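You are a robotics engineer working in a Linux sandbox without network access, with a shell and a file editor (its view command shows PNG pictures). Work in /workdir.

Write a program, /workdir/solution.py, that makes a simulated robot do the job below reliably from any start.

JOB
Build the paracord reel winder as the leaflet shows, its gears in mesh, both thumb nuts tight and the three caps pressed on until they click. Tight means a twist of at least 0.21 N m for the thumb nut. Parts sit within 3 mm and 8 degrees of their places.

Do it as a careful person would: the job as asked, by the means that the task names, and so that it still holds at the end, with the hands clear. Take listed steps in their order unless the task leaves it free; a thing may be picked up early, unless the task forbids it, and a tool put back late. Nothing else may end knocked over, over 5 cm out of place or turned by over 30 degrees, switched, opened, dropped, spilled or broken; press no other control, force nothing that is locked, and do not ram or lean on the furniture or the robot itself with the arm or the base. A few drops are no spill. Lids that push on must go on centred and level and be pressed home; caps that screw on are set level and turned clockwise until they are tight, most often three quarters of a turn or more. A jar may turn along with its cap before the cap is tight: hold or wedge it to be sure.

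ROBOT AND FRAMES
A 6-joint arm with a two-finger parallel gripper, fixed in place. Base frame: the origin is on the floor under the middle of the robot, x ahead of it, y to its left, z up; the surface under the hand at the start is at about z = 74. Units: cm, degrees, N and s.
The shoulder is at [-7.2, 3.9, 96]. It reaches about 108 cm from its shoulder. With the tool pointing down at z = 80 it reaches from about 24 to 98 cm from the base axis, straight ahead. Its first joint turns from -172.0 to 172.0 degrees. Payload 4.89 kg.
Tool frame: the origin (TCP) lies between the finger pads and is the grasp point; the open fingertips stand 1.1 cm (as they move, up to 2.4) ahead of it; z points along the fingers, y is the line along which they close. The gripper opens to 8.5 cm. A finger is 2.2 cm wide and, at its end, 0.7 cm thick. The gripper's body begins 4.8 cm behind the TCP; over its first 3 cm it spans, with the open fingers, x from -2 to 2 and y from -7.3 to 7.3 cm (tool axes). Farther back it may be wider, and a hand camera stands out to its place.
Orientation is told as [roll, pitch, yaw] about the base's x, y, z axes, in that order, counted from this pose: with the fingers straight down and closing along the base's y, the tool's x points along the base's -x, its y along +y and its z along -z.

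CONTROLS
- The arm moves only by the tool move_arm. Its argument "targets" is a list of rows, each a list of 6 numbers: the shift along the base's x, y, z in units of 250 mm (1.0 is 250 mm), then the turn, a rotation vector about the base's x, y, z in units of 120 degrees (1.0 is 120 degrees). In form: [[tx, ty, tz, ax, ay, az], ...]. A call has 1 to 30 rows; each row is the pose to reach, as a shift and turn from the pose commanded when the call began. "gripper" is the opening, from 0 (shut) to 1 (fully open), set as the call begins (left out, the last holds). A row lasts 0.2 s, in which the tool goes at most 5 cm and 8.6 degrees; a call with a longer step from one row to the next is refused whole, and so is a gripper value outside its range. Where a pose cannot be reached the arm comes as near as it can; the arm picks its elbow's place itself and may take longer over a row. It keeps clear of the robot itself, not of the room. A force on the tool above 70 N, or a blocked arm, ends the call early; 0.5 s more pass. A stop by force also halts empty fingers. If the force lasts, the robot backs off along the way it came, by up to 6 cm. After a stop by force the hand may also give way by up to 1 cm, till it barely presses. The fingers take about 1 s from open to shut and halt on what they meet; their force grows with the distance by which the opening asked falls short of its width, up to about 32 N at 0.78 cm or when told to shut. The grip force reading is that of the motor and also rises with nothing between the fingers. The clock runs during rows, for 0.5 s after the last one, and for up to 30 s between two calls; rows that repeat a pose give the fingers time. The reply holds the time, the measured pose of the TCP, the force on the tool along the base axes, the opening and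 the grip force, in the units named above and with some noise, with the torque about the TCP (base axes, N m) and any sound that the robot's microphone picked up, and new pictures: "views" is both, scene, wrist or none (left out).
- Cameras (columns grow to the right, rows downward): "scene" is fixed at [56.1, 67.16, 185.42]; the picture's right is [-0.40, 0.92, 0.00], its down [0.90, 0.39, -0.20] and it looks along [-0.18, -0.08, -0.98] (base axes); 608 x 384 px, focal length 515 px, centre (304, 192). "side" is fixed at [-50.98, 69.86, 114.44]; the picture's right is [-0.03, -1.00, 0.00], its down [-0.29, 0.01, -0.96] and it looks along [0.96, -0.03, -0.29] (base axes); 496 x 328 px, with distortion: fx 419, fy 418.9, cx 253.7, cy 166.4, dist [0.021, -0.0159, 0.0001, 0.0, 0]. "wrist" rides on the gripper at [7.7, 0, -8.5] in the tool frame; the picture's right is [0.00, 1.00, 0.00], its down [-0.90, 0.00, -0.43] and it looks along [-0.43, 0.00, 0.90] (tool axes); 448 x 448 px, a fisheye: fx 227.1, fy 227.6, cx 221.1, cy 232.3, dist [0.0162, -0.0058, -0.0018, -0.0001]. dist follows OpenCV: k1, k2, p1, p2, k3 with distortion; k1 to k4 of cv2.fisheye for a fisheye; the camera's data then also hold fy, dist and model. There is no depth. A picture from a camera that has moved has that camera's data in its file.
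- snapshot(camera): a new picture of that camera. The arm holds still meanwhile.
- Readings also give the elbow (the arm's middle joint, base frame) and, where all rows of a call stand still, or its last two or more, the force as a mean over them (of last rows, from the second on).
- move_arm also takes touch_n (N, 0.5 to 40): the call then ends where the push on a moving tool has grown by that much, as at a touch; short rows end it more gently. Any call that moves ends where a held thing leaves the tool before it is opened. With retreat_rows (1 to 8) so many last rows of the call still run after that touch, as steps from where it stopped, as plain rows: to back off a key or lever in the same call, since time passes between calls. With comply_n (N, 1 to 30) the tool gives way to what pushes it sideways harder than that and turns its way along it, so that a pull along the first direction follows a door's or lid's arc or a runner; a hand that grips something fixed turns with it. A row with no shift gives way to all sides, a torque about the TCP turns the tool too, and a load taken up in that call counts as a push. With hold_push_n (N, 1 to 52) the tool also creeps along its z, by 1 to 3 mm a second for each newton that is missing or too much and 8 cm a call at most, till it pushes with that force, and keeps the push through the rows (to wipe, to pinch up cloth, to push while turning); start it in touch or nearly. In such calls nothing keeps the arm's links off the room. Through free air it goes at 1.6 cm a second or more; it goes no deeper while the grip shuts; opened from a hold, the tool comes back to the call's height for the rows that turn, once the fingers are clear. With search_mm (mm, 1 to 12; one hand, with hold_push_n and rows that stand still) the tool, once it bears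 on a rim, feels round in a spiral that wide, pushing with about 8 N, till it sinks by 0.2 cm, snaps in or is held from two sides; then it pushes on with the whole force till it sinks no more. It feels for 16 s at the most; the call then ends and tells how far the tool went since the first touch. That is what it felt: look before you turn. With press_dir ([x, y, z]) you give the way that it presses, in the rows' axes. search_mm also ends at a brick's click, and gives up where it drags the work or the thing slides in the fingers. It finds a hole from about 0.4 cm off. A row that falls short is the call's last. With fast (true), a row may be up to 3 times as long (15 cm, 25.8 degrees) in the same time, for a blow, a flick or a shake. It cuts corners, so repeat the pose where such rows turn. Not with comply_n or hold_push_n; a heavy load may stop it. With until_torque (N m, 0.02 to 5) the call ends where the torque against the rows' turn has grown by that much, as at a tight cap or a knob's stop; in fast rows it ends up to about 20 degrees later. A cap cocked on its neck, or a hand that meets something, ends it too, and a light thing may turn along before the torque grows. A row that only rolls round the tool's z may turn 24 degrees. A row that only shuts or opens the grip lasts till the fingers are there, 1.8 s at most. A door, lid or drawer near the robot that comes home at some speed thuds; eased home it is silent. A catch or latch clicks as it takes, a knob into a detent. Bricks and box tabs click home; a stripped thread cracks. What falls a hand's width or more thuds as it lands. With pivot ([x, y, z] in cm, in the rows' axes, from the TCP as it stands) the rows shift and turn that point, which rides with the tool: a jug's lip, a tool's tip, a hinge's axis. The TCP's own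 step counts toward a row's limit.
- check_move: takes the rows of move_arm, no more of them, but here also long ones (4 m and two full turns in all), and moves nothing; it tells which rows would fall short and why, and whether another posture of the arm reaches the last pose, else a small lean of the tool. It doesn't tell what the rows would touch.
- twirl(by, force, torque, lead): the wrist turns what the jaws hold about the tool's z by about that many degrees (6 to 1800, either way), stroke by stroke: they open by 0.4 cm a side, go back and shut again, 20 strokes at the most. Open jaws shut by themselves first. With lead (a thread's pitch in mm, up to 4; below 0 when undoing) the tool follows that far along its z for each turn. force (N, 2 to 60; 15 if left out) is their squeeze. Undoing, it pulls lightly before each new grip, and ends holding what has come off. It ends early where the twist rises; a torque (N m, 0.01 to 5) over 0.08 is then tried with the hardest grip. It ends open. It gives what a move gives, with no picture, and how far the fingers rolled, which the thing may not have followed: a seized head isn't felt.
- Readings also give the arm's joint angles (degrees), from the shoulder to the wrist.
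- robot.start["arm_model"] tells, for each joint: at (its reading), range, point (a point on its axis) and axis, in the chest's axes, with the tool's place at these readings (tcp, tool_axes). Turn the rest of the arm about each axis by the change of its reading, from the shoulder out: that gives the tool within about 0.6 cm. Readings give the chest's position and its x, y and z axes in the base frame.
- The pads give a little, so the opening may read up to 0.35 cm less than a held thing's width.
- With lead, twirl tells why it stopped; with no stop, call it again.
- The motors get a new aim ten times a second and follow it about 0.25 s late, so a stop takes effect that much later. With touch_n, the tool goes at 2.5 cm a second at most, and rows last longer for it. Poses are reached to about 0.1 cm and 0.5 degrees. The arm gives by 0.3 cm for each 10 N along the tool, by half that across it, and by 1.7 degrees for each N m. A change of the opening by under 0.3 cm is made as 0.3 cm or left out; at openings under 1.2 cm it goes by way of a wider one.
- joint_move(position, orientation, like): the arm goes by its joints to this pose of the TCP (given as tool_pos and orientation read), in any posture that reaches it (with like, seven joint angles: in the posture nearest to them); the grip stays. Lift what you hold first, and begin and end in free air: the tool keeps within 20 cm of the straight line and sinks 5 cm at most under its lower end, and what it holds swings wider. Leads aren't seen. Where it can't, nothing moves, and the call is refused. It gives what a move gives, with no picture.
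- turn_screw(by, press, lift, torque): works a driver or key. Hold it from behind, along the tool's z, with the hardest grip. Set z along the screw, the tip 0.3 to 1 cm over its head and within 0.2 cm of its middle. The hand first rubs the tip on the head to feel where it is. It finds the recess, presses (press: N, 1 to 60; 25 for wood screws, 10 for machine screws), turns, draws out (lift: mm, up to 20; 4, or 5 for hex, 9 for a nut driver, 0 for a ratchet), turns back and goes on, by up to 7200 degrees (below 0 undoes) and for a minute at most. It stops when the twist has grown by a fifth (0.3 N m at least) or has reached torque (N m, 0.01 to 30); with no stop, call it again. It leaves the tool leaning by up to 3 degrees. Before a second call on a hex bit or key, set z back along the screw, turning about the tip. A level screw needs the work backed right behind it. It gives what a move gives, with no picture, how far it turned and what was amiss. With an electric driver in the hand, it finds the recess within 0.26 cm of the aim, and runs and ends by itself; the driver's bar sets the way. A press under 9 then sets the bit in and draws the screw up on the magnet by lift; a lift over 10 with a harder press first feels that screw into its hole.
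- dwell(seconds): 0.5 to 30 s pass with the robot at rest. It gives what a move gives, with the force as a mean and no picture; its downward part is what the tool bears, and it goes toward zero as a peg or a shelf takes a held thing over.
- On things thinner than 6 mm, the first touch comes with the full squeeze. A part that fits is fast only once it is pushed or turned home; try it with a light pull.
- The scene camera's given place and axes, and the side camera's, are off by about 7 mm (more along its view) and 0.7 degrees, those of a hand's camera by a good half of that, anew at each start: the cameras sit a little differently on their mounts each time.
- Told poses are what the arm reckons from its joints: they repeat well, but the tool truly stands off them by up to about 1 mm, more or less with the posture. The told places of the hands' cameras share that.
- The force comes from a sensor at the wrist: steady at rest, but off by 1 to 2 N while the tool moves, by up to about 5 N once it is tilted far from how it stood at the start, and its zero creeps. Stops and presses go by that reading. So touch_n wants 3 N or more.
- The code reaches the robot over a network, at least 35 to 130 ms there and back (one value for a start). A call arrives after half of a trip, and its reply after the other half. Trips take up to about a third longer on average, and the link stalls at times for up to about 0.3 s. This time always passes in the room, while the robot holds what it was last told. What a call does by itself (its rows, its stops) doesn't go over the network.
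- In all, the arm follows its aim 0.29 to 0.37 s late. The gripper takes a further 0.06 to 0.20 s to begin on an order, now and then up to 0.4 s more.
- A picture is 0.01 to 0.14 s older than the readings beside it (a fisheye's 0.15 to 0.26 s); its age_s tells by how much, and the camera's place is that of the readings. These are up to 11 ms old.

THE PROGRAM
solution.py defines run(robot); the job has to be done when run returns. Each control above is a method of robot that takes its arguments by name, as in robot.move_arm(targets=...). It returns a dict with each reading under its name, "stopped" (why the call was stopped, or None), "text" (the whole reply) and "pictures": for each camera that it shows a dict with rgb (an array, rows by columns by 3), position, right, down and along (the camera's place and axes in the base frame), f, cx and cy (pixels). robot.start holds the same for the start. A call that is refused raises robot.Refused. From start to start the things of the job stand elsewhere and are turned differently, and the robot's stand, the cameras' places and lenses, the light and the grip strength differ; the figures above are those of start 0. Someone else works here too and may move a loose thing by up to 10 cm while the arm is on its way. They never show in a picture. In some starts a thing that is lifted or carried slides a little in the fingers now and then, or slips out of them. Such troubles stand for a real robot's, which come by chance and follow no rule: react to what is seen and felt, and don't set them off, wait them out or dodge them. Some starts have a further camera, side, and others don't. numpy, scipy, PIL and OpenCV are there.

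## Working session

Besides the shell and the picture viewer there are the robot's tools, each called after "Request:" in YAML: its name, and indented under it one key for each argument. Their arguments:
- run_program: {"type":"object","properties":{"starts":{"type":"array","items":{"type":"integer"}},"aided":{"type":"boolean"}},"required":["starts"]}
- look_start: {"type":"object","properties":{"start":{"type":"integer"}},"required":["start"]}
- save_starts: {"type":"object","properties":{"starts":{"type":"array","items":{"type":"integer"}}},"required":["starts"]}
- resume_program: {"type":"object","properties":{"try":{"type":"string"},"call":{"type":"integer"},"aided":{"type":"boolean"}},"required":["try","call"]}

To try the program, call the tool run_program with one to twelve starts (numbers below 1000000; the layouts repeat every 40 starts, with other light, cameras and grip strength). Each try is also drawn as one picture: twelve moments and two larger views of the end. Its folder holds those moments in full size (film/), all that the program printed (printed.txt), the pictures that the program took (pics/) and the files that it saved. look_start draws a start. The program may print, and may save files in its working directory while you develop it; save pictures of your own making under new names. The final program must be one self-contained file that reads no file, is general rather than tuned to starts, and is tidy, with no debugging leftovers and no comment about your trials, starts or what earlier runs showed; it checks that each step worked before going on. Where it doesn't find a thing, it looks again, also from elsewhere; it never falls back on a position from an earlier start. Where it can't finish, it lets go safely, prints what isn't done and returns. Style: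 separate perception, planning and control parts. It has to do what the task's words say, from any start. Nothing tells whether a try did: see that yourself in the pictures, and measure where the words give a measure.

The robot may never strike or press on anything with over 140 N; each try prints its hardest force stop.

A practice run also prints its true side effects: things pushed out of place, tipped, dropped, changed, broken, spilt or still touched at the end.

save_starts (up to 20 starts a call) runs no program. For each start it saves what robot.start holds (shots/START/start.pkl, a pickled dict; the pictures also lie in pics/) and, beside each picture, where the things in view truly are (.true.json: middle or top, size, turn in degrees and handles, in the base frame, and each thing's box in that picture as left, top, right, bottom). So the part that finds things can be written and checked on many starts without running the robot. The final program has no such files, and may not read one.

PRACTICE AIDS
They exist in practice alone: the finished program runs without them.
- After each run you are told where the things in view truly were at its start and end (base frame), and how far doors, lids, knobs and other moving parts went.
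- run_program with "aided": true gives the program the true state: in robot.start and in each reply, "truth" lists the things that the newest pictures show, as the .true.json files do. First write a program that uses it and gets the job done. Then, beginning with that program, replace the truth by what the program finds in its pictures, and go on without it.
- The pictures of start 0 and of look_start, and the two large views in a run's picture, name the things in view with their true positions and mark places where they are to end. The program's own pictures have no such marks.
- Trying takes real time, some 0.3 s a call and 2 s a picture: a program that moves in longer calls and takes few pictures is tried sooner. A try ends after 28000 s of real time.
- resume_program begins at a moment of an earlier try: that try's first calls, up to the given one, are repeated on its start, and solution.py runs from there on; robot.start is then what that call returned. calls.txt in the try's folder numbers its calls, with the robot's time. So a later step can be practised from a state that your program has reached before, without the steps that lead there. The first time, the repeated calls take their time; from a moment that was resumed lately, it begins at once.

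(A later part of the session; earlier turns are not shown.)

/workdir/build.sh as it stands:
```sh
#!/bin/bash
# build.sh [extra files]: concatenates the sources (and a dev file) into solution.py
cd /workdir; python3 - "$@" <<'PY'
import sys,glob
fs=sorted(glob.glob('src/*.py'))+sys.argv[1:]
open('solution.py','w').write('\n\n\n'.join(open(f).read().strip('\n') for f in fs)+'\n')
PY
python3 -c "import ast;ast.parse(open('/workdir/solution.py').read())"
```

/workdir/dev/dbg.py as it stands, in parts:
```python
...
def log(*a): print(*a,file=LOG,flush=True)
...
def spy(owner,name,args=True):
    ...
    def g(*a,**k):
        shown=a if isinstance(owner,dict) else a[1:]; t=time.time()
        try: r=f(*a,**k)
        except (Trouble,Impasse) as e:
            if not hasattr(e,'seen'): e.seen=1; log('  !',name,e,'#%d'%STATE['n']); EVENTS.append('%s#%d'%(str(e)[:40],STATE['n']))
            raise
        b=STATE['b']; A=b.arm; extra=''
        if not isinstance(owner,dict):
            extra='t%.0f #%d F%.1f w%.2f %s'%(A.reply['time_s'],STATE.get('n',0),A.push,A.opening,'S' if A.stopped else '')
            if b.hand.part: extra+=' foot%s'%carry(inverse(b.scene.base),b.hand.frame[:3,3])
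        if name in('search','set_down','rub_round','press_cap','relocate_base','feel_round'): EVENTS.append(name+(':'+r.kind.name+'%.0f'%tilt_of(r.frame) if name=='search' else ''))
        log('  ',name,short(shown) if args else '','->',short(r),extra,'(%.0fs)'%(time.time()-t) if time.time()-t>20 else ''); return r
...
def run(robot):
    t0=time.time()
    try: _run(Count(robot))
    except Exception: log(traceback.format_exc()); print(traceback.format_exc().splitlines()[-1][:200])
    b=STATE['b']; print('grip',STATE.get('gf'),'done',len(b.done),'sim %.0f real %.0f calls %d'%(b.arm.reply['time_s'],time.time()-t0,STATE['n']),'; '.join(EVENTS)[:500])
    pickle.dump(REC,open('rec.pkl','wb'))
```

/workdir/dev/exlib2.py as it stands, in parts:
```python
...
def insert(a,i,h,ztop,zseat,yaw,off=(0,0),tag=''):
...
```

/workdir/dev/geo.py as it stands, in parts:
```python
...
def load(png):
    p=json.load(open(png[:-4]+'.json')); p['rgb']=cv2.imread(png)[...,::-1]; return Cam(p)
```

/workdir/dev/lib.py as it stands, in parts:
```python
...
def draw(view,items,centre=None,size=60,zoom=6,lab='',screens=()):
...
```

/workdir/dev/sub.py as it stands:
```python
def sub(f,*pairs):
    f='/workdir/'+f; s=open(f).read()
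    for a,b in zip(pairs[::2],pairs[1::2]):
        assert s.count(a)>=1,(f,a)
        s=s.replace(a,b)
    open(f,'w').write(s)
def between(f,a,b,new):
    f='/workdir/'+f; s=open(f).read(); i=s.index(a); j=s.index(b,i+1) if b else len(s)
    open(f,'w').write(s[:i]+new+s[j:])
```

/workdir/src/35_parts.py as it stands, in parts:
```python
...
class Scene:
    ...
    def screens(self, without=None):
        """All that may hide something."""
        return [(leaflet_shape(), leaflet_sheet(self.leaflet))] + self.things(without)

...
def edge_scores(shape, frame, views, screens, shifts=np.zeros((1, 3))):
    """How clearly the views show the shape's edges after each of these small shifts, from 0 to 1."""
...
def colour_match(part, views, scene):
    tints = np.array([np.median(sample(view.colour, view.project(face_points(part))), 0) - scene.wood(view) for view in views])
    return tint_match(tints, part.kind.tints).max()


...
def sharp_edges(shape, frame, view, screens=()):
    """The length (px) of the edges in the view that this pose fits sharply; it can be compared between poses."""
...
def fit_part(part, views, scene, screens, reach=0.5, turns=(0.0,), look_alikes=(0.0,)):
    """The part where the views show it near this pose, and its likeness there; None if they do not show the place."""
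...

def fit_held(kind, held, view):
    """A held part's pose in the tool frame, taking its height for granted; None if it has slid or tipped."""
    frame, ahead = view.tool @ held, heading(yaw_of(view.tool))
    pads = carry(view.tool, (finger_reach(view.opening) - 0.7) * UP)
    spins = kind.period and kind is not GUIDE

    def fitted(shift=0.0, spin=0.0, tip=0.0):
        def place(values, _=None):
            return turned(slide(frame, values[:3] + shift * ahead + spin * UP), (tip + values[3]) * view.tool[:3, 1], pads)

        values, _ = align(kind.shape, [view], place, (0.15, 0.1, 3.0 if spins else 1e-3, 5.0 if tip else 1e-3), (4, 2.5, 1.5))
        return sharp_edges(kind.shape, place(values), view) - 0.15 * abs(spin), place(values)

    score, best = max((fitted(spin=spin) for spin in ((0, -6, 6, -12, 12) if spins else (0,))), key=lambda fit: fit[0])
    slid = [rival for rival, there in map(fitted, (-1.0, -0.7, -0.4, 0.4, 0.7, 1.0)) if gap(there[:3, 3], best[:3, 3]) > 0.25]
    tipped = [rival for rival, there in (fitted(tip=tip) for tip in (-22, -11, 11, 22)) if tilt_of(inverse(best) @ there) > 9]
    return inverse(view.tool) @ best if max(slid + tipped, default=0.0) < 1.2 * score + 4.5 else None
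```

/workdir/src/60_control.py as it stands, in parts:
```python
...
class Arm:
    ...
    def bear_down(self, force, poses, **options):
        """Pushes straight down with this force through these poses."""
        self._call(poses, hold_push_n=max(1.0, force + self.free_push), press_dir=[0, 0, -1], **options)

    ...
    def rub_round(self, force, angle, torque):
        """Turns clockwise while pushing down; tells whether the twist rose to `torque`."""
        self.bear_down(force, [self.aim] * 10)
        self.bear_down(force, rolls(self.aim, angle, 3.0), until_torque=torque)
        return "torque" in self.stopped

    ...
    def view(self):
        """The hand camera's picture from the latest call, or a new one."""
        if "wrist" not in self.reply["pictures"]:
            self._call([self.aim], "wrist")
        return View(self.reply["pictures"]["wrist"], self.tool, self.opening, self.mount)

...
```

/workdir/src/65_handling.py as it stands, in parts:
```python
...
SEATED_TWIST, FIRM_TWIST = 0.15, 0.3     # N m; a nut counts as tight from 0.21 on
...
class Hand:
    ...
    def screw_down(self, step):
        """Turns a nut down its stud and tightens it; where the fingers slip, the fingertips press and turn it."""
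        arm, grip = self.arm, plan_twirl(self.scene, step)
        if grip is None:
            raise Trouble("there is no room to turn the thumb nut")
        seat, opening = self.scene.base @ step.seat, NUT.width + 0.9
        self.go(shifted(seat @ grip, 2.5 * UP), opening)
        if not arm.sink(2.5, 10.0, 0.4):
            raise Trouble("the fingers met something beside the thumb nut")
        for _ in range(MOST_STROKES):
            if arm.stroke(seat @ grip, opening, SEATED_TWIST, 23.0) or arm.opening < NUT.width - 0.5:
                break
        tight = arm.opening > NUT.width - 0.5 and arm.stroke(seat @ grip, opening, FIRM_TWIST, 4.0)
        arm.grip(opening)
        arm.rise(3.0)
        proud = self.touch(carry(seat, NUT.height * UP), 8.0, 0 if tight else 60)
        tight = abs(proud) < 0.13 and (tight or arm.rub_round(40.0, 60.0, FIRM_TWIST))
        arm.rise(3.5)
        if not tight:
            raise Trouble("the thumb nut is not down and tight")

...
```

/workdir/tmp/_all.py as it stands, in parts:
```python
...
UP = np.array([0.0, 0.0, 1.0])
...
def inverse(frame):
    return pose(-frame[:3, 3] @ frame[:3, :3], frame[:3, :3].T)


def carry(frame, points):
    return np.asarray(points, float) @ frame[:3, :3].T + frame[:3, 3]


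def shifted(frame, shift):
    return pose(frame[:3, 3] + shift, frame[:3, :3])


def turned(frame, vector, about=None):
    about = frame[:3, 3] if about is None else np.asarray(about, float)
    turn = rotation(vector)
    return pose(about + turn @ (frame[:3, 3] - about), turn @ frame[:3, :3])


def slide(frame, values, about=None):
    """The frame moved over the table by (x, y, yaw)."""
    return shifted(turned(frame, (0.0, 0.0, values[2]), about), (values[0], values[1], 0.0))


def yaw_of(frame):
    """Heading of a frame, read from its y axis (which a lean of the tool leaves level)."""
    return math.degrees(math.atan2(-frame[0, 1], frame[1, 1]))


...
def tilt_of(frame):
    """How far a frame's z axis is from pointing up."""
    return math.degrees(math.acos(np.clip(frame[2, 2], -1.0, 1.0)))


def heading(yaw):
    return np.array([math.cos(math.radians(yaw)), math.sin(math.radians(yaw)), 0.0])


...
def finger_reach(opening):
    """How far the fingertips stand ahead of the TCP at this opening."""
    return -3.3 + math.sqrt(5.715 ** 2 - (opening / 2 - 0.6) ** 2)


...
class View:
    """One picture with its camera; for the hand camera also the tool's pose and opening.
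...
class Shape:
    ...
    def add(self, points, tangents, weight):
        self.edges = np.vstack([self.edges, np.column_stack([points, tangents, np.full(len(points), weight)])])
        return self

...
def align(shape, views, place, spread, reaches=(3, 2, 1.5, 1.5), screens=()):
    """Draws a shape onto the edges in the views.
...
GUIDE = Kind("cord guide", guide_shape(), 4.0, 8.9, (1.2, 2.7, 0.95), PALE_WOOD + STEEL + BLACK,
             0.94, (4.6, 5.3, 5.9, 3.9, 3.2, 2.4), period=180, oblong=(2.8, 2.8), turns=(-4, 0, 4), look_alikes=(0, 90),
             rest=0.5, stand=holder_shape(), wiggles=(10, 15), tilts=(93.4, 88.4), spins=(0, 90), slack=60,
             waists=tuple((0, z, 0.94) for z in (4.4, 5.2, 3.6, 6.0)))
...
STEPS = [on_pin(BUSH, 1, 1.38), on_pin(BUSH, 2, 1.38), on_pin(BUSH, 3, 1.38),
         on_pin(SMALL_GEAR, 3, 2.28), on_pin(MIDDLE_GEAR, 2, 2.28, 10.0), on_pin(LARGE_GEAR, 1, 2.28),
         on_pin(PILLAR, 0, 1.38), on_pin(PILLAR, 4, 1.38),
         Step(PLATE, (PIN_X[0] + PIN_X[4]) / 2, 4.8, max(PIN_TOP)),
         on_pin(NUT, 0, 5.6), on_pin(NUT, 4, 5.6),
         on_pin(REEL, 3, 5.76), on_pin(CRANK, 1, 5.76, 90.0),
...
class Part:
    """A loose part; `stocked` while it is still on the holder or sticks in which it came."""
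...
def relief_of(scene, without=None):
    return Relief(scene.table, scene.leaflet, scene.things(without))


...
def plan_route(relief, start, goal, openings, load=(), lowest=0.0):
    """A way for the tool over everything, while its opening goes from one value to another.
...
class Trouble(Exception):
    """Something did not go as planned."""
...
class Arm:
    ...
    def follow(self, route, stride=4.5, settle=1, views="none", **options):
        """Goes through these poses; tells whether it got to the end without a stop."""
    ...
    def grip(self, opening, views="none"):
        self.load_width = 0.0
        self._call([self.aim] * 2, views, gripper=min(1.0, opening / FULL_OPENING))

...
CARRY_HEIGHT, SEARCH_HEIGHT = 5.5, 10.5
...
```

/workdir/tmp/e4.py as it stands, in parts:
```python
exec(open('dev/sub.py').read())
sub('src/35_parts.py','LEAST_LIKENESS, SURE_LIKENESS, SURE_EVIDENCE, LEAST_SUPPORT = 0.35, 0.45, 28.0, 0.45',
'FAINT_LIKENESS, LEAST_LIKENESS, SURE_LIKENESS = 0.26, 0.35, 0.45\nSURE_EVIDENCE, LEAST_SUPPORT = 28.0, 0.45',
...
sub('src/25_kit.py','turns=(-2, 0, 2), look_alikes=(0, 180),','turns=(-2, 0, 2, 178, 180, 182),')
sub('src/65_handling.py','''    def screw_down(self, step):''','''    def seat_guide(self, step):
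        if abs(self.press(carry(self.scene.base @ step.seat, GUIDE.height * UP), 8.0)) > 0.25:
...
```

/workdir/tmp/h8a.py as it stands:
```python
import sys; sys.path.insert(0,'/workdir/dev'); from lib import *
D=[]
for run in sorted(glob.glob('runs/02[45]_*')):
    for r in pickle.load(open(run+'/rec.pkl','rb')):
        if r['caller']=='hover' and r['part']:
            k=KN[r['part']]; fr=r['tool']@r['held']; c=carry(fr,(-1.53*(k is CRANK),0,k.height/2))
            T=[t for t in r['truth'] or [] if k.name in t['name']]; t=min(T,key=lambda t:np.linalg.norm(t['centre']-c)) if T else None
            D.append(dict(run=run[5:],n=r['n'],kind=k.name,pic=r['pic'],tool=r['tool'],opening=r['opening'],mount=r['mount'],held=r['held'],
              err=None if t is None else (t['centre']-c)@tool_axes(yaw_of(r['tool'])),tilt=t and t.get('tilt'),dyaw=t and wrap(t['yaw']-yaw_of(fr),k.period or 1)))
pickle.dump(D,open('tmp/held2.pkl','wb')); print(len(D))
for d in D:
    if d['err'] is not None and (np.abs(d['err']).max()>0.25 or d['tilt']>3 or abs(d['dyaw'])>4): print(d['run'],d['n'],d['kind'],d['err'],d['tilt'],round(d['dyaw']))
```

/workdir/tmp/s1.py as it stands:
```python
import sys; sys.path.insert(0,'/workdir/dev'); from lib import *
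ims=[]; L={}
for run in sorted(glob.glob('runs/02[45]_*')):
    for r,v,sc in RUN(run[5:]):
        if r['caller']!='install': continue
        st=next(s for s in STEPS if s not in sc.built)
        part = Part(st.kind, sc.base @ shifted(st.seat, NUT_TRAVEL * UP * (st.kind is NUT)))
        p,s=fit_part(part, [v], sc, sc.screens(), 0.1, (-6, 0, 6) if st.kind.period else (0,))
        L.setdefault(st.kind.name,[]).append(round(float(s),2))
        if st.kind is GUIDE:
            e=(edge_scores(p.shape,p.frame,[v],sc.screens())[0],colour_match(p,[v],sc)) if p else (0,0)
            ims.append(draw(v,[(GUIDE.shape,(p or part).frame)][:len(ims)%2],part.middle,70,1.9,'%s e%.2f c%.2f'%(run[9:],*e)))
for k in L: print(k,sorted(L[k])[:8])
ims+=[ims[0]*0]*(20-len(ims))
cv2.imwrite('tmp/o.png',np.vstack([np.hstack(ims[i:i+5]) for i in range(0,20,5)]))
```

View /workdir/tmp/o.png

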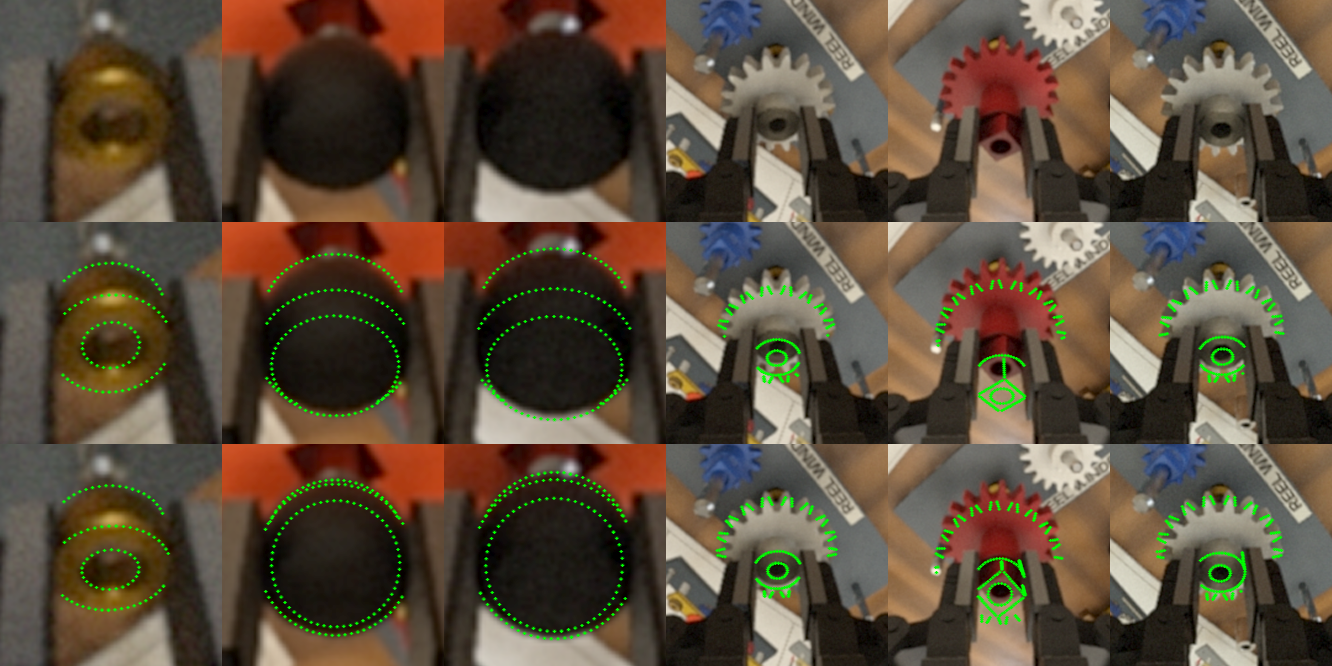

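```bash
cd /workdir && export OMP_NUM_THREADS=1; cat > tmp/e5.py <<'E'
exec(open('dev/sub.py').read())
between('src/35_parts.py','def fit_held',None,'''def fit_held(kind, held, view):
    """A held part's pose in the tool frame, taking its height for granted; None if it has slid or tipped."""
    frame, ahead = view.tool @ held, heading(yaw_of(view.tool))
    pads = carry(view.tool, (finger_reach(view.opening) - 0.7) * UP)
    spins = kind.period and kind is not GUIDE

    def fitted(shift=(0.0, 0.0, 0.0), spin=0.0, tip=0.0):
        def place(values, _=None):
            return turned(slide(shifted(frame, shift), values[:3] + spin * UP), (tip + values[3]) * view.tool[:3, 1], pads)

        values, _ = align(kind.shape, [view], place, (0.15, 0.1, 3.0 if spins else 1e-3, 5.0 if tip else 1e-3), (4, 2.5, 1.5))
        return sharp_edges(kind.shape, place(values), view) - 0.15 * abs(spin), place(values)

    score, best = max((fitted(spin=spin) for spin in ((0, -6, 6, -12, 12) if spins else (0,))), key=lambda fit: fit[0])
    shifts = [*np.outer((-1.0, -0.7, -0.4, 0.4, 0.7, 1.0), ahead), *np.outer((-0.5, -1.0, -1.6), UP)]
    slid = [rival - 4.5 for rival, there in map(fitted, shifts) if np.linalg.norm(there[:3, 3] - best[:3, 3]) > 0.25]
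    tipped = [rival - 10.0 for rival, there in (fitted(tip=tip) for tip in (-22, -11, 11, 22)) if tilt_of(inverse(best) @ there) > 9]
    return inverse(view.tool) @ best if max(slid + tipped) < 1.2 * score else None
''')
sub('src/65_handling.py','arm.rub_round(40.0, 60.0, FIRM_TWIST)','arm.rub_round(47.0, 60.0, FIRM_TWIST)')
sub('src/60_control.py','hold_push_n=max(1.0, force + self.free_push)','hold_push_n=float(np.clip(force + self.free_push, 1.0, 52.0))')
E
python3 tmp/e5.py; sed -i 's/02\[45\]_/02[456]_/' tmp/h8a.py tmp/s1.py; python3 tmp/h8a.py >/dev/null; cat > tmp/h9.py <<'E'
import sys; sys.path.insert(0,'/workdir/dev'); from lib import *
D=pickle.load(open('tmp/held2.pkl','rb'))
for d in D[int(sys.argv[1])::2]:
    k=KN[d['kind']]; v=View(d['pic'],d['tool'],d['opening'],d['mount']); h=fit_held(k,d['held'],v)
    if h is None or d['err'] is not None and abs(d['err'][2])>0.22: print(d['run'],d['n'],k.name,d['err'],h is None)
E
python3 tmp/h9.py 0 > tmp/a.txt & python3 tmp/h9.py 1; wait; cat tmp/a.txt
cat > tmp/s3.py <<'E'
import sys; sys.path.insert(0,'/workdir/dev'); from lib import *
ims=[]
for run in ('026_start29','026_start39'):
    for r,v,sc in RUN(run):
        if r['caller']!='install' or len(sc.built)!=1: continue
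        st=next(s for s in STEPS if s not in sc.built); part = Part(st.kind, sc.base @ st.seat)
        p,s=fit_part(part, [v], sc, sc.screens(), 0.1)
        print(s,p and (edge_scores(p.shape,p.frame,[v],sc.screens())[0],colour_match(p,[v],sc)))
        ims+=[draw(v,x,part.middle,50,3) for x in ([],[(part.shape,part.frame)])]
cv2.imwrite('tmp/o.png',np.hstack(ims))
E
python3 tmp/s3.py
```

```text
025_start55 361 cap [0.119 0.038 0.086] True
026_start37 120 middle gear [ 0.109 -0.072  0.797] True
026_start37 157 large gear [0.109 0.091 1.596] True
024_start8 143 pillar [ 0.178 -0.029  0.256] False
026_start39 123 middle gear [ 0.033 -0.001  0.517] True
0.0 None
0.0 None
```

View /workdir/tmp/o.png

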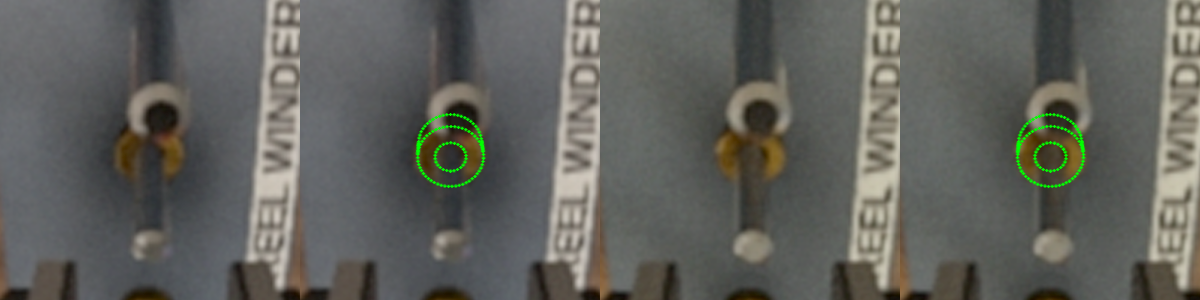

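```bash
cd /workdir && cat > dev/inject.py <<'E'
# dev only: lets parts go in mid-carry to exercise the recovery
DROP_CHANCE=1.0
DROP_KINDS=None
_rng=None; _dropped=set(); _travel=travel
def travel(arm, scene, goal, opening=None, load=(), views="none", lowest=CARRY_HEIGHT):
    global _rng
    b=STATE['b']; key=len(b.done)
    if _rng is None: _rng=np.random.default_rng(int(abs(arm.robot.start['pictures']['scene']['rgb'].astype(int).sum())))
    if len(load) and key not in _dropped and b.hand.part.kind is STEPS[key].kind:
        _dropped.add(key)
        if (DROP_KINDS is None or b.hand.part.kind.name in DROP_KINDS) and _rng.random()<DROP_CHANCE:
            route=plan_route(relief_of(scene), arm.aim, goal, (arm.opening,)*2, load, lowest)
            n=max(1,int(len(route)*_rng.uniform(0.05,1.0))); arm.follow(route[:n]); w=arm.load_width
            log('   INJECT',b.hand.part.kind.name,carry(inverse(scene.base),b.hand.frame[:3,3])); EVENTS.append('X')
            arm.grip(w+1.0); arm.grip(0.0); raise Trouble('drop')
    _travel(arm,scene,goal,opening,load,views,lowest)
E
python3 - <<'E'
exec(open('/workdir/dev/sub.py').read())
sub('dev/dbg.py',"""EVENTS.append(name+(':'+r.kind.name+'%.0f'%tilt_of(r.frame) if name=='search' else ''))""","""EVENTS.append(r.kind.name.split()[0]+'%.0f'%tilt_of(r.frame) if name=='search' else name)""",
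"EVENTS.append('%s#%d'%(str(e)[:40],STATE['n']))","EVENTS.extend(['%s#%d'%(str(e).replace('the ','')[:40],STATE['n'])]*(str(e)!='drop'))","'; '.join(EVENTS)[:500]","'; '.join(EVENTS)[-700:]")
E
./build.sh dev/dbg.py dev/inject.py
```

```text
(no output)
```

Request:
run_program:
  starts: [1,2,3,6,7,11,12,20]
  aided: true

```text
start 1: the program ran to its end; ended at 1396 s after 484 calls; force stops 0; side effects: none; picture: runs/027_start1/film.png
truly, at the start (base frame, cm): winder base middle [50.0, 53.9, 79.4], turned -36.0 degrees; shaft bush middle [37.1, 72.6, 74.4], turned -74.0 degrees; large gear middle [21.9, 72.7, 76.3], turned -180.0 degrees; shaft bush middle [34.6, 76.4, 74.4], turned 132.0 degrees; middle gear middle [29.9, 51.6, 75.2], turned -135.0 degrees; shaft bush middle [9.8, 60.3, 74.4], turned -150.0 degrees; small gear middle [37.7, 87.3, 76.3], turned -27.0 degrees; pillar middle [26.8, 61.0, 75.7], turned 78.0 degrees; pillar middle [23.4, 53.4, 75.7], turned 175.0 degrees; bridge plate middle [39.5, 33.1, 75.6], turned -46.0 degrees; crank middle [57.8, 23.5, 76.0], turned -70.0 degrees; winder reel middle [71.9, 28.3, 76.0], turned -23.0 degrees; cord guide middle [81.3, 35.3, 78.9], turned -65.0 degrees; shaft cap middle [43.5, 44.9, 74.7], turned 70.0 degrees; shaft cap middle [73.6, 18.7, 74.7], turned 172.0 degrees; shaft cap middle [46.7, 40.5, 74.7], turned -127.0 degrees
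truly, at the end (base frame, cm): winder base middle [50.0, 53.9, 79.4], turned -36.0 degrees; shaft bush middle [44.0, 58.2, 75.8], turned -56.0 degrees; large gear middle [44.0, 58.2, 78.6], turned 144.0 degrees; shaft bush middle [52.4, 52.1, 75.8], turned -133.0 degrees; middle gear middle [48.7, 54.8, 77.5], turned -126.0 degrees; shaft bush middle [48.7, 54.8, 75.8], turned -150.0 degrees; small gear middle [52.3, 52.1, 78.6], turned -37.0 degrees; pillar middle [57.7, 48.3, 77.1], turned -27.0 degrees; pillar middle [39.5, 61.5, 77.1], turned -175.0 degrees; bridge plate middle [43.4, 45.8, 75.8], turned -38.0 degrees; crank middle [57.8, 23.5, 76.0], turned -70.0 degrees; winder reel middle [71.9, 28.3, 76.0], turned -23.0 degrees; cord guide middle [81.3, 35.3, 78.9], turned -65.0 degrees; shaft cap middle [43.5, 44.9, 74.7], turned 70.0 degrees; shaft cap middle [73.6, 18.7, 74.7], turned 172.0 degrees; shaft cap middle [46.7, 40.5, 74.7], turned -127.0 degrees
Stopped because a cap is not to be found. Not fitted: bridge plate, thumb nut, thumb nut, reel, crank, cap, cap, cap, cord guide.
grip 27.3 done 8 sim 1396 real 877 calls 484 X; bush0; X; bush0; X; bush0; X; small0; X; middle0; X; large0; X; pillar0; X; pillar90; set_down; pillar0; X; bridge0; a cap is not to be found#482

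start 2: the program ran to its end; ended at 923 s after 376 calls; force stops 0; side effects: none; picture: runs/027_start2/film.png
truly, at the start (base frame, cm): winder base middle [42.8, 56.9, 79.4], turned -48.0 degrees; shaft bush middle [11.3, 84.3, 74.4], turned -86.0 degrees; large gear middle [9.6, 74.1, 76.3], turned 115.0 degrees; shaft bush middle [24.5, 77.5, 74.4], turned 33.0 degrees; middle gear middle [27.7, 90.4, 75.2], turned 116.0 degrees; shaft bush middle [51.7, 61.9, 74.4], turned -64.0 degrees; small gear middle [17.1, 79.8, 76.3], turned -168.0 degrees; pillar middle [18.3, 69.0, 75.7], turned 85.0 degrees; pillar middle [30.3, 78.9, 75.7], turned 8.0 degrees; bridge plate middle [25.8, 47.7, 75.6], turned -44.0 degrees; crank middle [56.6, 39.3, 76.0], turned 102.0 degrees; winder reel middle [82.9, 50.7, 76.0], turned -7.0 degrees; cord guide middle [69.7, 50.1, 78.9], turned -60.0 degrees; shaft cap middle [54.8, 21.7, 74.7], turned 35.0 degrees; shaft cap middle [36.1, 49.2, 74.7], turned -124.0 degrees; shaft cap middle [39.8, 37.6, 74.7], turned 134.0 degrees
truly, at the end (base frame, cm): winder base middle [42.8, 56.9, 79.4], turned -48.0 degrees; shaft bush middle [41.8, 58.1, 75.8], turned -84.0 degrees; large gear middle [27.5, 68.5, 77.0], turned 120.0 degrees; shaft bush middle [38.0, 62.4, 75.8], turned -114.0 degrees; middle gear middle [41.8, 58.1, 77.5], turned 162.0 degrees; shaft bush middle [44.8, 54.7, 75.8], turned -47.0 degrees; small gear middle [44.8, 54.7, 78.6], turned -139.0 degrees; pillar middle [18.3, 69.0, 75.7], turned 85.0 degrees; pillar middle [30.3, 78.9, 75.7], turned 8.0 degrees; bridge plate middle [25.8, 47.7, 75.6], turned -44.0 degrees; crank middle [56.6, 39.3, 76.0], turned 102.0 degrees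; winder reel middle [82.9, 50.7, 76.0], turned -7.0 degrees; cord guide middle [69.7, 50.1, 78.9], turned -60.0 degrees; shaft cap middle [54.8, 21.7, 74.7], turned 35.0 degrees; shaft cap middle [36.1, 49.2, 74.7], turned -124.0 degrees; shaft cap middle [39.8, 37.6, 74.7], turned 134.0 degrees
Stopped because the fingers met something beside the large gear. Not fitted: large gear, pillar, pillar, bridge plate, thumb nut, thumb nut, reel, crank, cap, cap, cap, cord guide.
grip 23.6 done 5 sim 923 real 536 calls 376 de large gear#287; fingers met something beside large gear#292; fingers met something beside large gear#297; fingers met something beside large gear#302; fingers met something beside large gear#307; fingers met something beside large gear#312; fingers met something beside large gear#318; fingers met something beside large gear#324; fingers met something beside large gear#329; fingers met something beside large gear#334; fingers met something beside large gear#339; large0; fingers met something beside large gear#357; fingers met something beside large gear#362; fingers met something beside large gear#367; fingers met something beside large gear#372; fingers met something beside large gear#374

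start 3: the program ran to its end; ended at 410 s after 156 calls; force stops 0; side effects: none; picture: runs/027_start3/film.png
truly, at the start (base frame, cm): winder base middle [72.0, 12.8, 79.4], turned -90.0 degrees; shaft bush middle [82.2, 49.3, 74.4], turned -126.0 degrees; large gear middle [73.0, 36.5, 76.3], turned -90.0 degrees; shaft bush middle [73.1, 48.7, 74.4], turned 166.0 degrees; middle gear middle [62.7, 36.1, 75.2], turned 98.0 degrees; shaft bush middle [74.9, 54.7, 74.4], turned -56.0 degrees; small gear middle [57.8, 44.9, 76.3], turned 154.0 degrees; pillar middle [82.6, 44.8, 75.7], turned 5.0 degrees; pillar middle [56.8, 51.5, 75.7], turned -149.0 degrees; bridge plate middle [55.4, 21.6, 75.6], turned -92.0 degrees; crank middle [61.1, -14.8, 76.0], turned 174.0 degrees; winder reel middle [72.6, -8.7, 76.0], turned -59.0 degrees; cord guide middle [86.0, -16.0, 78.9], turned -99.0 degrees; shaft cap middle [62.7, 20.6, 74.7], turned -20.0 degrees; shaft cap middle [67.0, -26.5, 74.7], turned 173.0 degrees; shaft cap middle [62.2, -9.3, 74.7], turned -138.0 degrees
truly, at the end (base frame, cm): winder base middle [72.0, 12.8, 79.4], turned -90.0 degrees; shaft bush middle [72.0, 20.1, 75.8], turned -142.0 degrees; large gear middle [73.0, 36.5, 76.3], turned -90.0 degrees; shaft bush middle [78.5, 10.1, 74.4], turned -100.0 degrees; middle gear middle [62.7, 36.1, 75.2], turned 98.0 degrees; shaft bush middle [72.0, 14.3, 75.8], turned -42.0 degrees; small gear middle [57.8, 44.9, 76.3], turned 154.0 degrees; pillar middle [82.6, 44.8, 75.7], turned 5.0 degrees; pillar middle [56.8, 51.5, 75.7], turned -149.0 degrees; bridge plate middle [55.4, 21.6, 75.6], turned -92.0 degrees; crank middle [61.1, -14.8, 76.0], turned 174.0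 degrees; winder reel middle [72.6, -8.7, 76.0], turned -59.0 degrees; cord guide middle [86.0, -16.0, 78.9], turned -99.0 degrees; shaft cap middle [62.7, 20.6, 74.7], turned -20.0 degrees; shaft cap middle [67.0, -26.5, 74.7], turned 173.0 degrees; shaft cap middle [62.2, -9.3, 74.7], turned -138.0 degrees
Stopped because the hand cannot get at the bush. Not fitted: bush, small gear, middle gear, large gear, pillar, pillar, bridge plate, thumb nut, thumb nut, reel, crank, cap, cap, cap, cord guide.
grip 37.9 done 2 sim 410 real 256 calls 156 X; bush0; X; bush0; fingers did not close on bush#104; bush0; X; bush0; hand cannot get at bush#154

start 6: the program ran to its end; ended at 872 s after 361 calls; force stops 0; side effects: none; picture: runs/027_start6/film.png
truly, at the start (base frame, cm): winder base middle [44.0, 63.5, 79.4], turned 126.0 degrees; shaft bush middle [31.5, 62.3, 74.4], turned 166.0 degrees; large gear middle [22.4, 79.3, 76.3], turned 39.0 degrees; shaft bush middle [34.4, 91.9, 74.4], turned 89.0 degrees; middle gear middle [18.2, 92.6, 75.2], turned -121.0 degrees; shaft bush middle [15.9, 61.2, 74.4], turned 151.0 degrees; small gear middle [10.6, 76.1, 76.3], turned 168.0 degrees; pillar middle [24.0, 70.2, 75.7], turned -130.0 degrees; pillar middle [15.0, 82.1, 75.7], turned 72.0 degrees; bridge plate middle [32.0, 50.4, 75.6], turned -48.0 degrees; crank middle [64.2, 46.9, 76.0], turned 84.0 degrees; winder reel middle [54.9, 43.0, 76.0], turned 58.0 degrees; cord guide middle [75.6, 51.2, 78.9], turned -40.0 degrees; shaft cap middle [50.9, 36.4, 74.7], turned -94.0 degrees; shaft cap middle [44.7, 37.7, 74.7], turned 6.0 degrees; shaft cap middle [59.8, 35.9, 74.7], turned -109.0 degrees
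truly, at the end (base frame, cm): winder base middle [44.0, 63.5, 79.4], turned 126.0 degrees; shaft bush middle [45.0, 62.2, 75.8], turned 172.0 degrees; large gear middle [34.8, 64.7, 77.2], turned 36.0 degrees; shaft bush middle [42.2, 65.9, 75.8], turned 87.0 degrees; middle gear middle [44.9, 62.3, 77.5], turned -106.0 degrees; shaft bush middle [48.3, 57.6, 75.8], turned 133.0 degrees; small gear middle [42.3, 65.9, 78.6], turned -142.0 degrees; pillar middle [24.0, 70.2, 75.7], turned -130.0 degrees; pillar middle [15.0, 82.1, 75.7], turned 72.0 degrees; bridge plate middle [32.0, 50.4, 75.6], turned -48.0 degrees; crank middle [64.2, 46.9, 76.0], turned 84.0 degrees; winder reel middle [54.9, 43.0, 76.0], turned 58.0 degrees; cord guide middle [75.6, 51.2, 78.9], turned -40.0 degrees; shaft cap middle [50.9, 36.4, 74.7], turned -94.0 degrees; shaft cap middle [44.7, 37.7, 74.7], turned 6.0 degrees; shaft cap middle [59.8, 35.9, 74.7], turned -109.0 degrees
Stopped because the fingers met something beside the large gear. Not fitted: large gear, pillar, pillar, bridge plate, thumb nut, thumb nut, reel, crank, cap, cap, cap, cord guide.
grip 22.8 done 5 sim 872 real 498 calls 361 ing beside large gear#289; fingers met something beside large gear#294; fingers met something beside large gear#299; fingers met something beside large gear#304; fingers met something beside large gear#309; fingers met something beside large gear#314; fingers met something beside large gear#319; fingers met something beside large gear#324; fingers met something beside large gear#329; fingers met something beside large gear#334; fingers met something beside large gear#339; fingers met something beside large gear#344; fingers met something beside large gear#349; fingers met something beside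 large gear#354; fingers met something beside large gear#359; fingers met something beside large gear#359

start 7: the program ran to its end; ended at 715 s after 284 calls; force stops 0; side effects: none; picture: runs/027_start7/film.png
truly, at the start (base frame, cm): winder base middle [49.6, 68.0, 79.4], turned -51.0 degrees; shaft bush middle [32.6, 79.0, 74.4], turned 125.0 degrees; large gear middle [18.8, 97.2, 76.3], turned -4.0 degrees; shaft bush middle [32.0, 72.5, 74.4], turned 83.0 degrees; middle gear middle [22.9, 85.7, 75.2], turned -57.0 degrees; shaft bush middle [39.1, 92.5, 74.4], turned 170.0 degrees; small gear middle [9.5, 83.2, 76.3], turned 15.0 degrees; pillar middle [16.2, 80.9, 75.7], turned 17.0 degrees; pillar middle [25.2, 76.1, 75.7], turned -11.0 degrees; bridge plate middle [38.9, 53.1, 75.6], turned -35.0 degrees; crank middle [57.7, 47.1, 76.0], turned -157.0 degrees; winder reel middle [64.5, 40.4, 76.0], turned 124.0 degrees; cord guide middle [74.2, 45.2, 78.9], turned -46.0 degrees; shaft cap middle [84.1, 43.2, 74.7], turned -158.0 degrees; shaft cap middle [67.5, 56.5, 74.7], turned 59.0 degrees; shaft cap middle [68.9, 35.5, 74.7], turned 125.0 degrees
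truly, at the end (base frame, cm): winder base middle [49.6, 68.0, 79.4], turned -51.0 degrees; shaft bush middle [48.6, 69.2, 75.8], turned 116.0 degrees; large gear middle [17.4, 96.4, 76.3], turned -9.0 degrees; shaft bush middle [44.9, 73.6, 75.8], turned 100.0 degrees; middle gear middle [48.6, 69.1, 77.5], turned -61.0 degrees; shaft bush middle [51.5, 65.7, 75.8], turned -169.0 degrees; small gear middle [51.5, 65.6, 78.6], turned 35.0 degrees; pillar middle [16.2, 80.9, 75.7], turned 17.0 degrees; pillar middle [25.2, 76.1, 75.7], turned -11.0 degrees; bridge plate middle [38.9, 53.1, 75.6], turned -35.0 degrees; crank middle [57.7, 47.1, 76.0], turned -157.0 degrees; winder reel middle [64.5, 40.4, 76.0], turned 124.0 degrees; cord guide middle [74.2, 45.2, 78.9], turned -46.0 degrees; shaft cap middle [84.1, 43.2, 74.7], turned -158.0 degrees; shaft cap middle [67.5, 56.5, 74.7], turned 59.0 degrees; shaft cap middle [68.9, 35.5, 74.7], turned 125.0 degrees
Stopped because there is no way for the arm. Not fitted: large gear, pillar, pillar, bridge plate, thumb nut, thumb nut, reel, crank, cap, cap, cap, cord guide.
grip 25.0 done 5 sim 715 real 506 calls 284 sh0; X; bush0; X; bush0; fingers did not close on bush#158; bush0; part has slipped#182; bush0; X; small0; X; middle0; X; there is no way for arm#284; there is no way for arm#284; there is no way for arm#284; there is no way for arm#284; there is no way for arm#284; there is no way for arm#284; there is no way for arm#284; there is no way for arm#284; there is no way for arm#284; there is no way for arm#284; there is no way for arm#284; there is no way for arm#284; there is no way for arm#284; there is no way for arm#284; there is no way for arm#284; there is no way for arm#284; there is no way for arm#284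; there is no way for arm#284; there is no way for arm#284; there is no way for arm#284

start 11: the program ran to its end; ended at 519 s after 209 calls; force stops 0; side effects: none; picture: runs/027_start11/film.png
truly, at the start (base frame, cm): winder base middle [46.8, 54.4, 79.4], turned -45.0 degrees; shaft bush middle [28.9, 58.5, 74.4], turned -50.0 degrees; large gear middle [35.8, 92.7, 76.3], turned -127.0 degrees; shaft bush middle [18.9, 57.7, 74.4], turned 81.0 degrees; middle gear middle [27.5, 87.4, 75.2], turned -87.0 degrees; shaft bush middle [10.1, 72.7, 74.4], turned 173.0 degrees; small gear middle [22.5, 62.7, 76.3], turned -164.0 degrees; pillar middle [12.8, 57.8, 75.7], turned -52.0 degrees; pillar middle [25.7, 74.6, 75.7], turned 149.0 degrees; bridge plate middle [32.8, 45.6, 75.6], turned -47.0 degrees; crank middle [50.9, 61.7, 76.0], turned -42.0 degrees; winder reel middle [57.7, 16.3, 76.0], turned -116.0 degrees; cord guide middle [60.2, 36.9, 78.9], turned -39.0 degrees; shaft cap middle [47.6, 42.4, 74.7], turned -38.0 degrees; shaft cap middle [51.6, 33.7, 74.7], turned -47.0 degrees; shaft cap middle [39.4, 49.5, 74.7], turned -91.0 degrees
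truly, at the end (base frame, cm): winder base middle [46.8, 54.4, 79.4], turned -45.0 degrees; shaft bush middle [48.9, 52.3, 75.8], turned -53.0 degrees; large gear middle [35.8, 92.7, 76.3], turned -127.0 degrees; shaft bush middle [41.6, 59.7, 75.8], turned 82.0 degrees; middle gear middle [27.4, 87.3, 75.2], turned -90.0 degrees; shaft bush middle [45.7, 55.6, 75.8], turned -142.0 degrees; small gear middle [48.9, 52.3, 78.6], turned -135.0 degrees; pillar middle [12.8, 57.8, 75.7], turned -52.0 degrees; pillar middle [25.7, 74.6, 75.7], turned 149.0 degrees; bridge plate middle [32.8, 45.6, 75.6], turned -47.0 degrees; crank middle [50.9, 61.7, 76.0], turned -42.0 degrees; winder reel middle [57.7, 16.3, 76.0], turned -116.0 degrees; cord guide middle [60.2, 36.9, 78.9], turned -39.0 degrees; shaft cap middle [47.6, 42.4, 74.7], turned -38.0 degrees; shaft cap middle [51.6, 33.7, 74.7], turned -47.0 degrees; shaft cap middle [39.4, 49.5, 74.7], turned -91.0 degrees
Stopped because there is no way for the arm. Not fitted: middle gear, large gear, pillar, pillar, bridge plate, thumb nut, thumb nut, reel, crank, cap, cap, cap, cord guide.
grip 29.8 done 4 sim 519 real 409 calls 209 X; bush0; X; bush0; fingers did not close on bush#117; bush0; X; bush0; X; set_down; small0; X; there is no way for arm#209; there is no way for arm#209; there is no way for arm#209; there is no way for arm#209; there is no way for arm#209; there is no way for arm#209; there is no way for arm#209; there is no way for arm#209; there is no way for arm#209; there is no way for arm#209; there is no way for arm#209; there is no way for arm#209; there is no way for arm#209; there is no way for arm#209; there is no way for arm#209; there is no way for arm#209; there is no way for arm#209; there is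 no way for arm#209; there is no way for arm#209; there is no way for arm#209

start 12: the program ran to its end; ended at 1993 s after 798 calls; force stops 0; side effects: none; picture: runs/027_start12/film.png
truly, at the start (base frame, cm): winder base middle [24.4, -51.9, 79.4], turned 32.0 degrees; shaft bush middle [63.0, -29.7, 74.4], turned -164.0 degrees; large gear middle [39.8, -26.7, 76.3], turned 47.0 degrees; shaft bush middle [52.1, -12.3, 74.4], turned -18.0 degrees; middle gear middle [47.0, -18.9, 75.2], turned 48.0 degrees; shaft bush middle [25.4, -22.7, 74.4], turned -112.0 degrees; small gear middle [38.7, -16.3, 76.3], turned 130.0 degrees; pillar middle [31.2, -20.2, 75.7], turned -5.0 degrees; pillar middle [48.5, -41.1, 75.7], turned 105.0 degrees; bridge plate middle [20.5, -37.0, 75.6], turned -129.0 degrees; crank middle [4.8, -46.1, 76.0], turned 151.0 degrees; winder reel middle [6.5, -68.8, 76.0], turned 1.0 degrees; cord guide middle [18.3, -83.6, 78.9], turned -161.0 degrees; shaft cap middle [-1.1, -61.6, 74.7], turned 101.0 degrees; shaft cap middle [0.0, -55.7, 74.7], turned -81.0 degrees; shaft cap middle [-5.6, -57.4, 74.7], turned -162.0 degrees
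truly, at the end (base frame, cm): winder base middle [24.4, -51.8, 79.4], turned 32.0 degrees; shaft bush middle [18.3, -55.8, 75.8], turned -179.0 degrees; large gear middle [18.3, -55.8, 78.6], turned 33.0 degrees; shaft bush middle [23.1, -52.7, 75.8], turned -13.0 degrees; middle gear middle [23.1, -52.7, 77.5], turned 42.0 degrees; shaft bush middle [27.0, -50.2, 75.8], turned -117.0 degrees; small gear middle [27.0, -50.3, 78.6], turned 123.0 degrees; pillar middle [32.4, -46.8, 77.1], turned -9.0 degrees; pillar middle [13.5, -58.7, 77.1], turned 149.0 degrees; bridge plate middle [23.0, -52.9, 79.2], turned 32.0 degrees; crank middle [4.8, -46.1, 76.0], turned 151.0 degrees; winder reel middle [27.0, -50.3, 81.8], turned 33.0 degrees; cord guide middle [18.3, -83.6, 78.9], turned -161.0 degrees; shaft cap middle [-1.1, -61.6, 74.7], turned 101.0 degrees; shaft cap middle [0.0, -55.7, 74.7], turned -81.0 degrees; shaft cap middle [-5.6, -57.4, 74.7], turned -162.0 degrees
Stopped because the fingers met something beside the crank. Not fitted: crank, cap, cap, cap, cord guide.
grip 41.7 done 12 sim 1993 real 1106 calls 798 ing beside crank#716; fingers met something beside crank#721; fingers met something beside crank#726; fingers met something beside crank#731; fingers met something beside crank#736; fingers met something beside crank#741; fingers met something beside crank#746; fingers met something beside crank#751; fingers met something beside crank#756; fingers met something beside crank#761; fingers met something beside crank#766; fingers met something beside crank#771; fingers met something beside crank#776; fingers met something beside crank#781; fingers met something beside crank#786; fingers met something beside crank#791; fingers met something beside crank#796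; fingers met something beside crank#796

start 20: the program ran to its end; ended at 792 s after 252 calls; force stops 0; side effects: none; picture: runs/027_start20/film.png
truly, at the start (base frame, cm): winder base middle [44.8, 52.1, 79.4], turned -50.0 degrees; shaft bush middle [9.6, 77.0, 74.4], turned -141.0 degrees; large gear middle [34.0, 83.7, 76.3], turned -140.0 degrees; shaft bush middle [29.6, 73.7, 74.4], turned 82.0 degrees; middle gear middle [17.4, 73.0, 75.2], turned 29.0 degrees; shaft bush middle [27.7, 66.7, 74.4], turned 153.0 degrees; small gear middle [9.5, 65.8, 76.3], turned 7.0 degrees; pillar middle [22.4, 48.4, 75.7], turned 29.0 degrees; pillar middle [36.6, 72.2, 75.7], turned 50.0 degrees; bridge plate middle [31.5, 48.7, 75.6], turned -41.0 degrees; crank middle [51.3, 29.2, 76.0], turned -47.0 degrees; winder reel middle [71.4, 23.3, 76.0], turned 89.0 degrees; cord guide middle [69.4, 35.5, 78.9], turned -51.0 degrees; shaft cap middle [45.0, 32.5, 74.7], turned 138.0 degrees; shaft cap middle [53.9, 21.7, 74.7], turned 118.0 degrees; shaft cap middle [73.1, 41.0, 74.7], turned -130.0 degrees
truly, at the end (base frame, cm): winder base middle [44.8, 52.1, 79.4], turned -50.0 degrees; shaft bush middle [43.9, 53.3, 75.8], turned 161.0 degrees; large gear middle [34.0, 83.7, 76.3], turned -140.0 degrees; shaft bush middle [40.0, 57.7, 75.8], turned 71.0 degrees; middle gear middle [17.4, 73.0, 75.2], turned 29.0 degrees; shaft bush middle [46.7, 49.9, 75.8], turned 141.0 degrees; small gear middle [9.5, 65.8, 76.3], turned 7.0 degrees; pillar middle [22.4, 48.4, 75.7], turned 29.0 degrees; pillar middle [36.6, 72.2, 75.7], turned 50.0 degrees; bridge plate middle [31.5, 48.7, 75.6], turned -41.0 degrees; crank middle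 [51.3, 29.2, 76.0], turned -47.0 degrees; winder reel middle [71.4, 23.3, 76.0], turned 89.0 degrees; cord guide middle [69.4, 35.5, 78.9], turned -51.0 degrees; shaft cap middle [45.0, 32.5, 74.7], turned 138.0 degrees; shaft cap middle [53.9, 21.7, 74.7], turned 118.0 degrees; shaft cap middle [73.1, 41.0, 74.7], turned -130.0 degrees
Stopped because a bush is not to be found. Not fitted: bush, small gear, middle gear, large gear, pillar, pillar, bridge plate, thumb nut, thumb nut, reel, crank, cap, cap, cap, cord guide.
grip 35.4 done 2 sim 792 real 571 calls 252 X; bush0; X; bush0; fingers did not close on bush#118; bush0; X; a bush is not to be found#250
```

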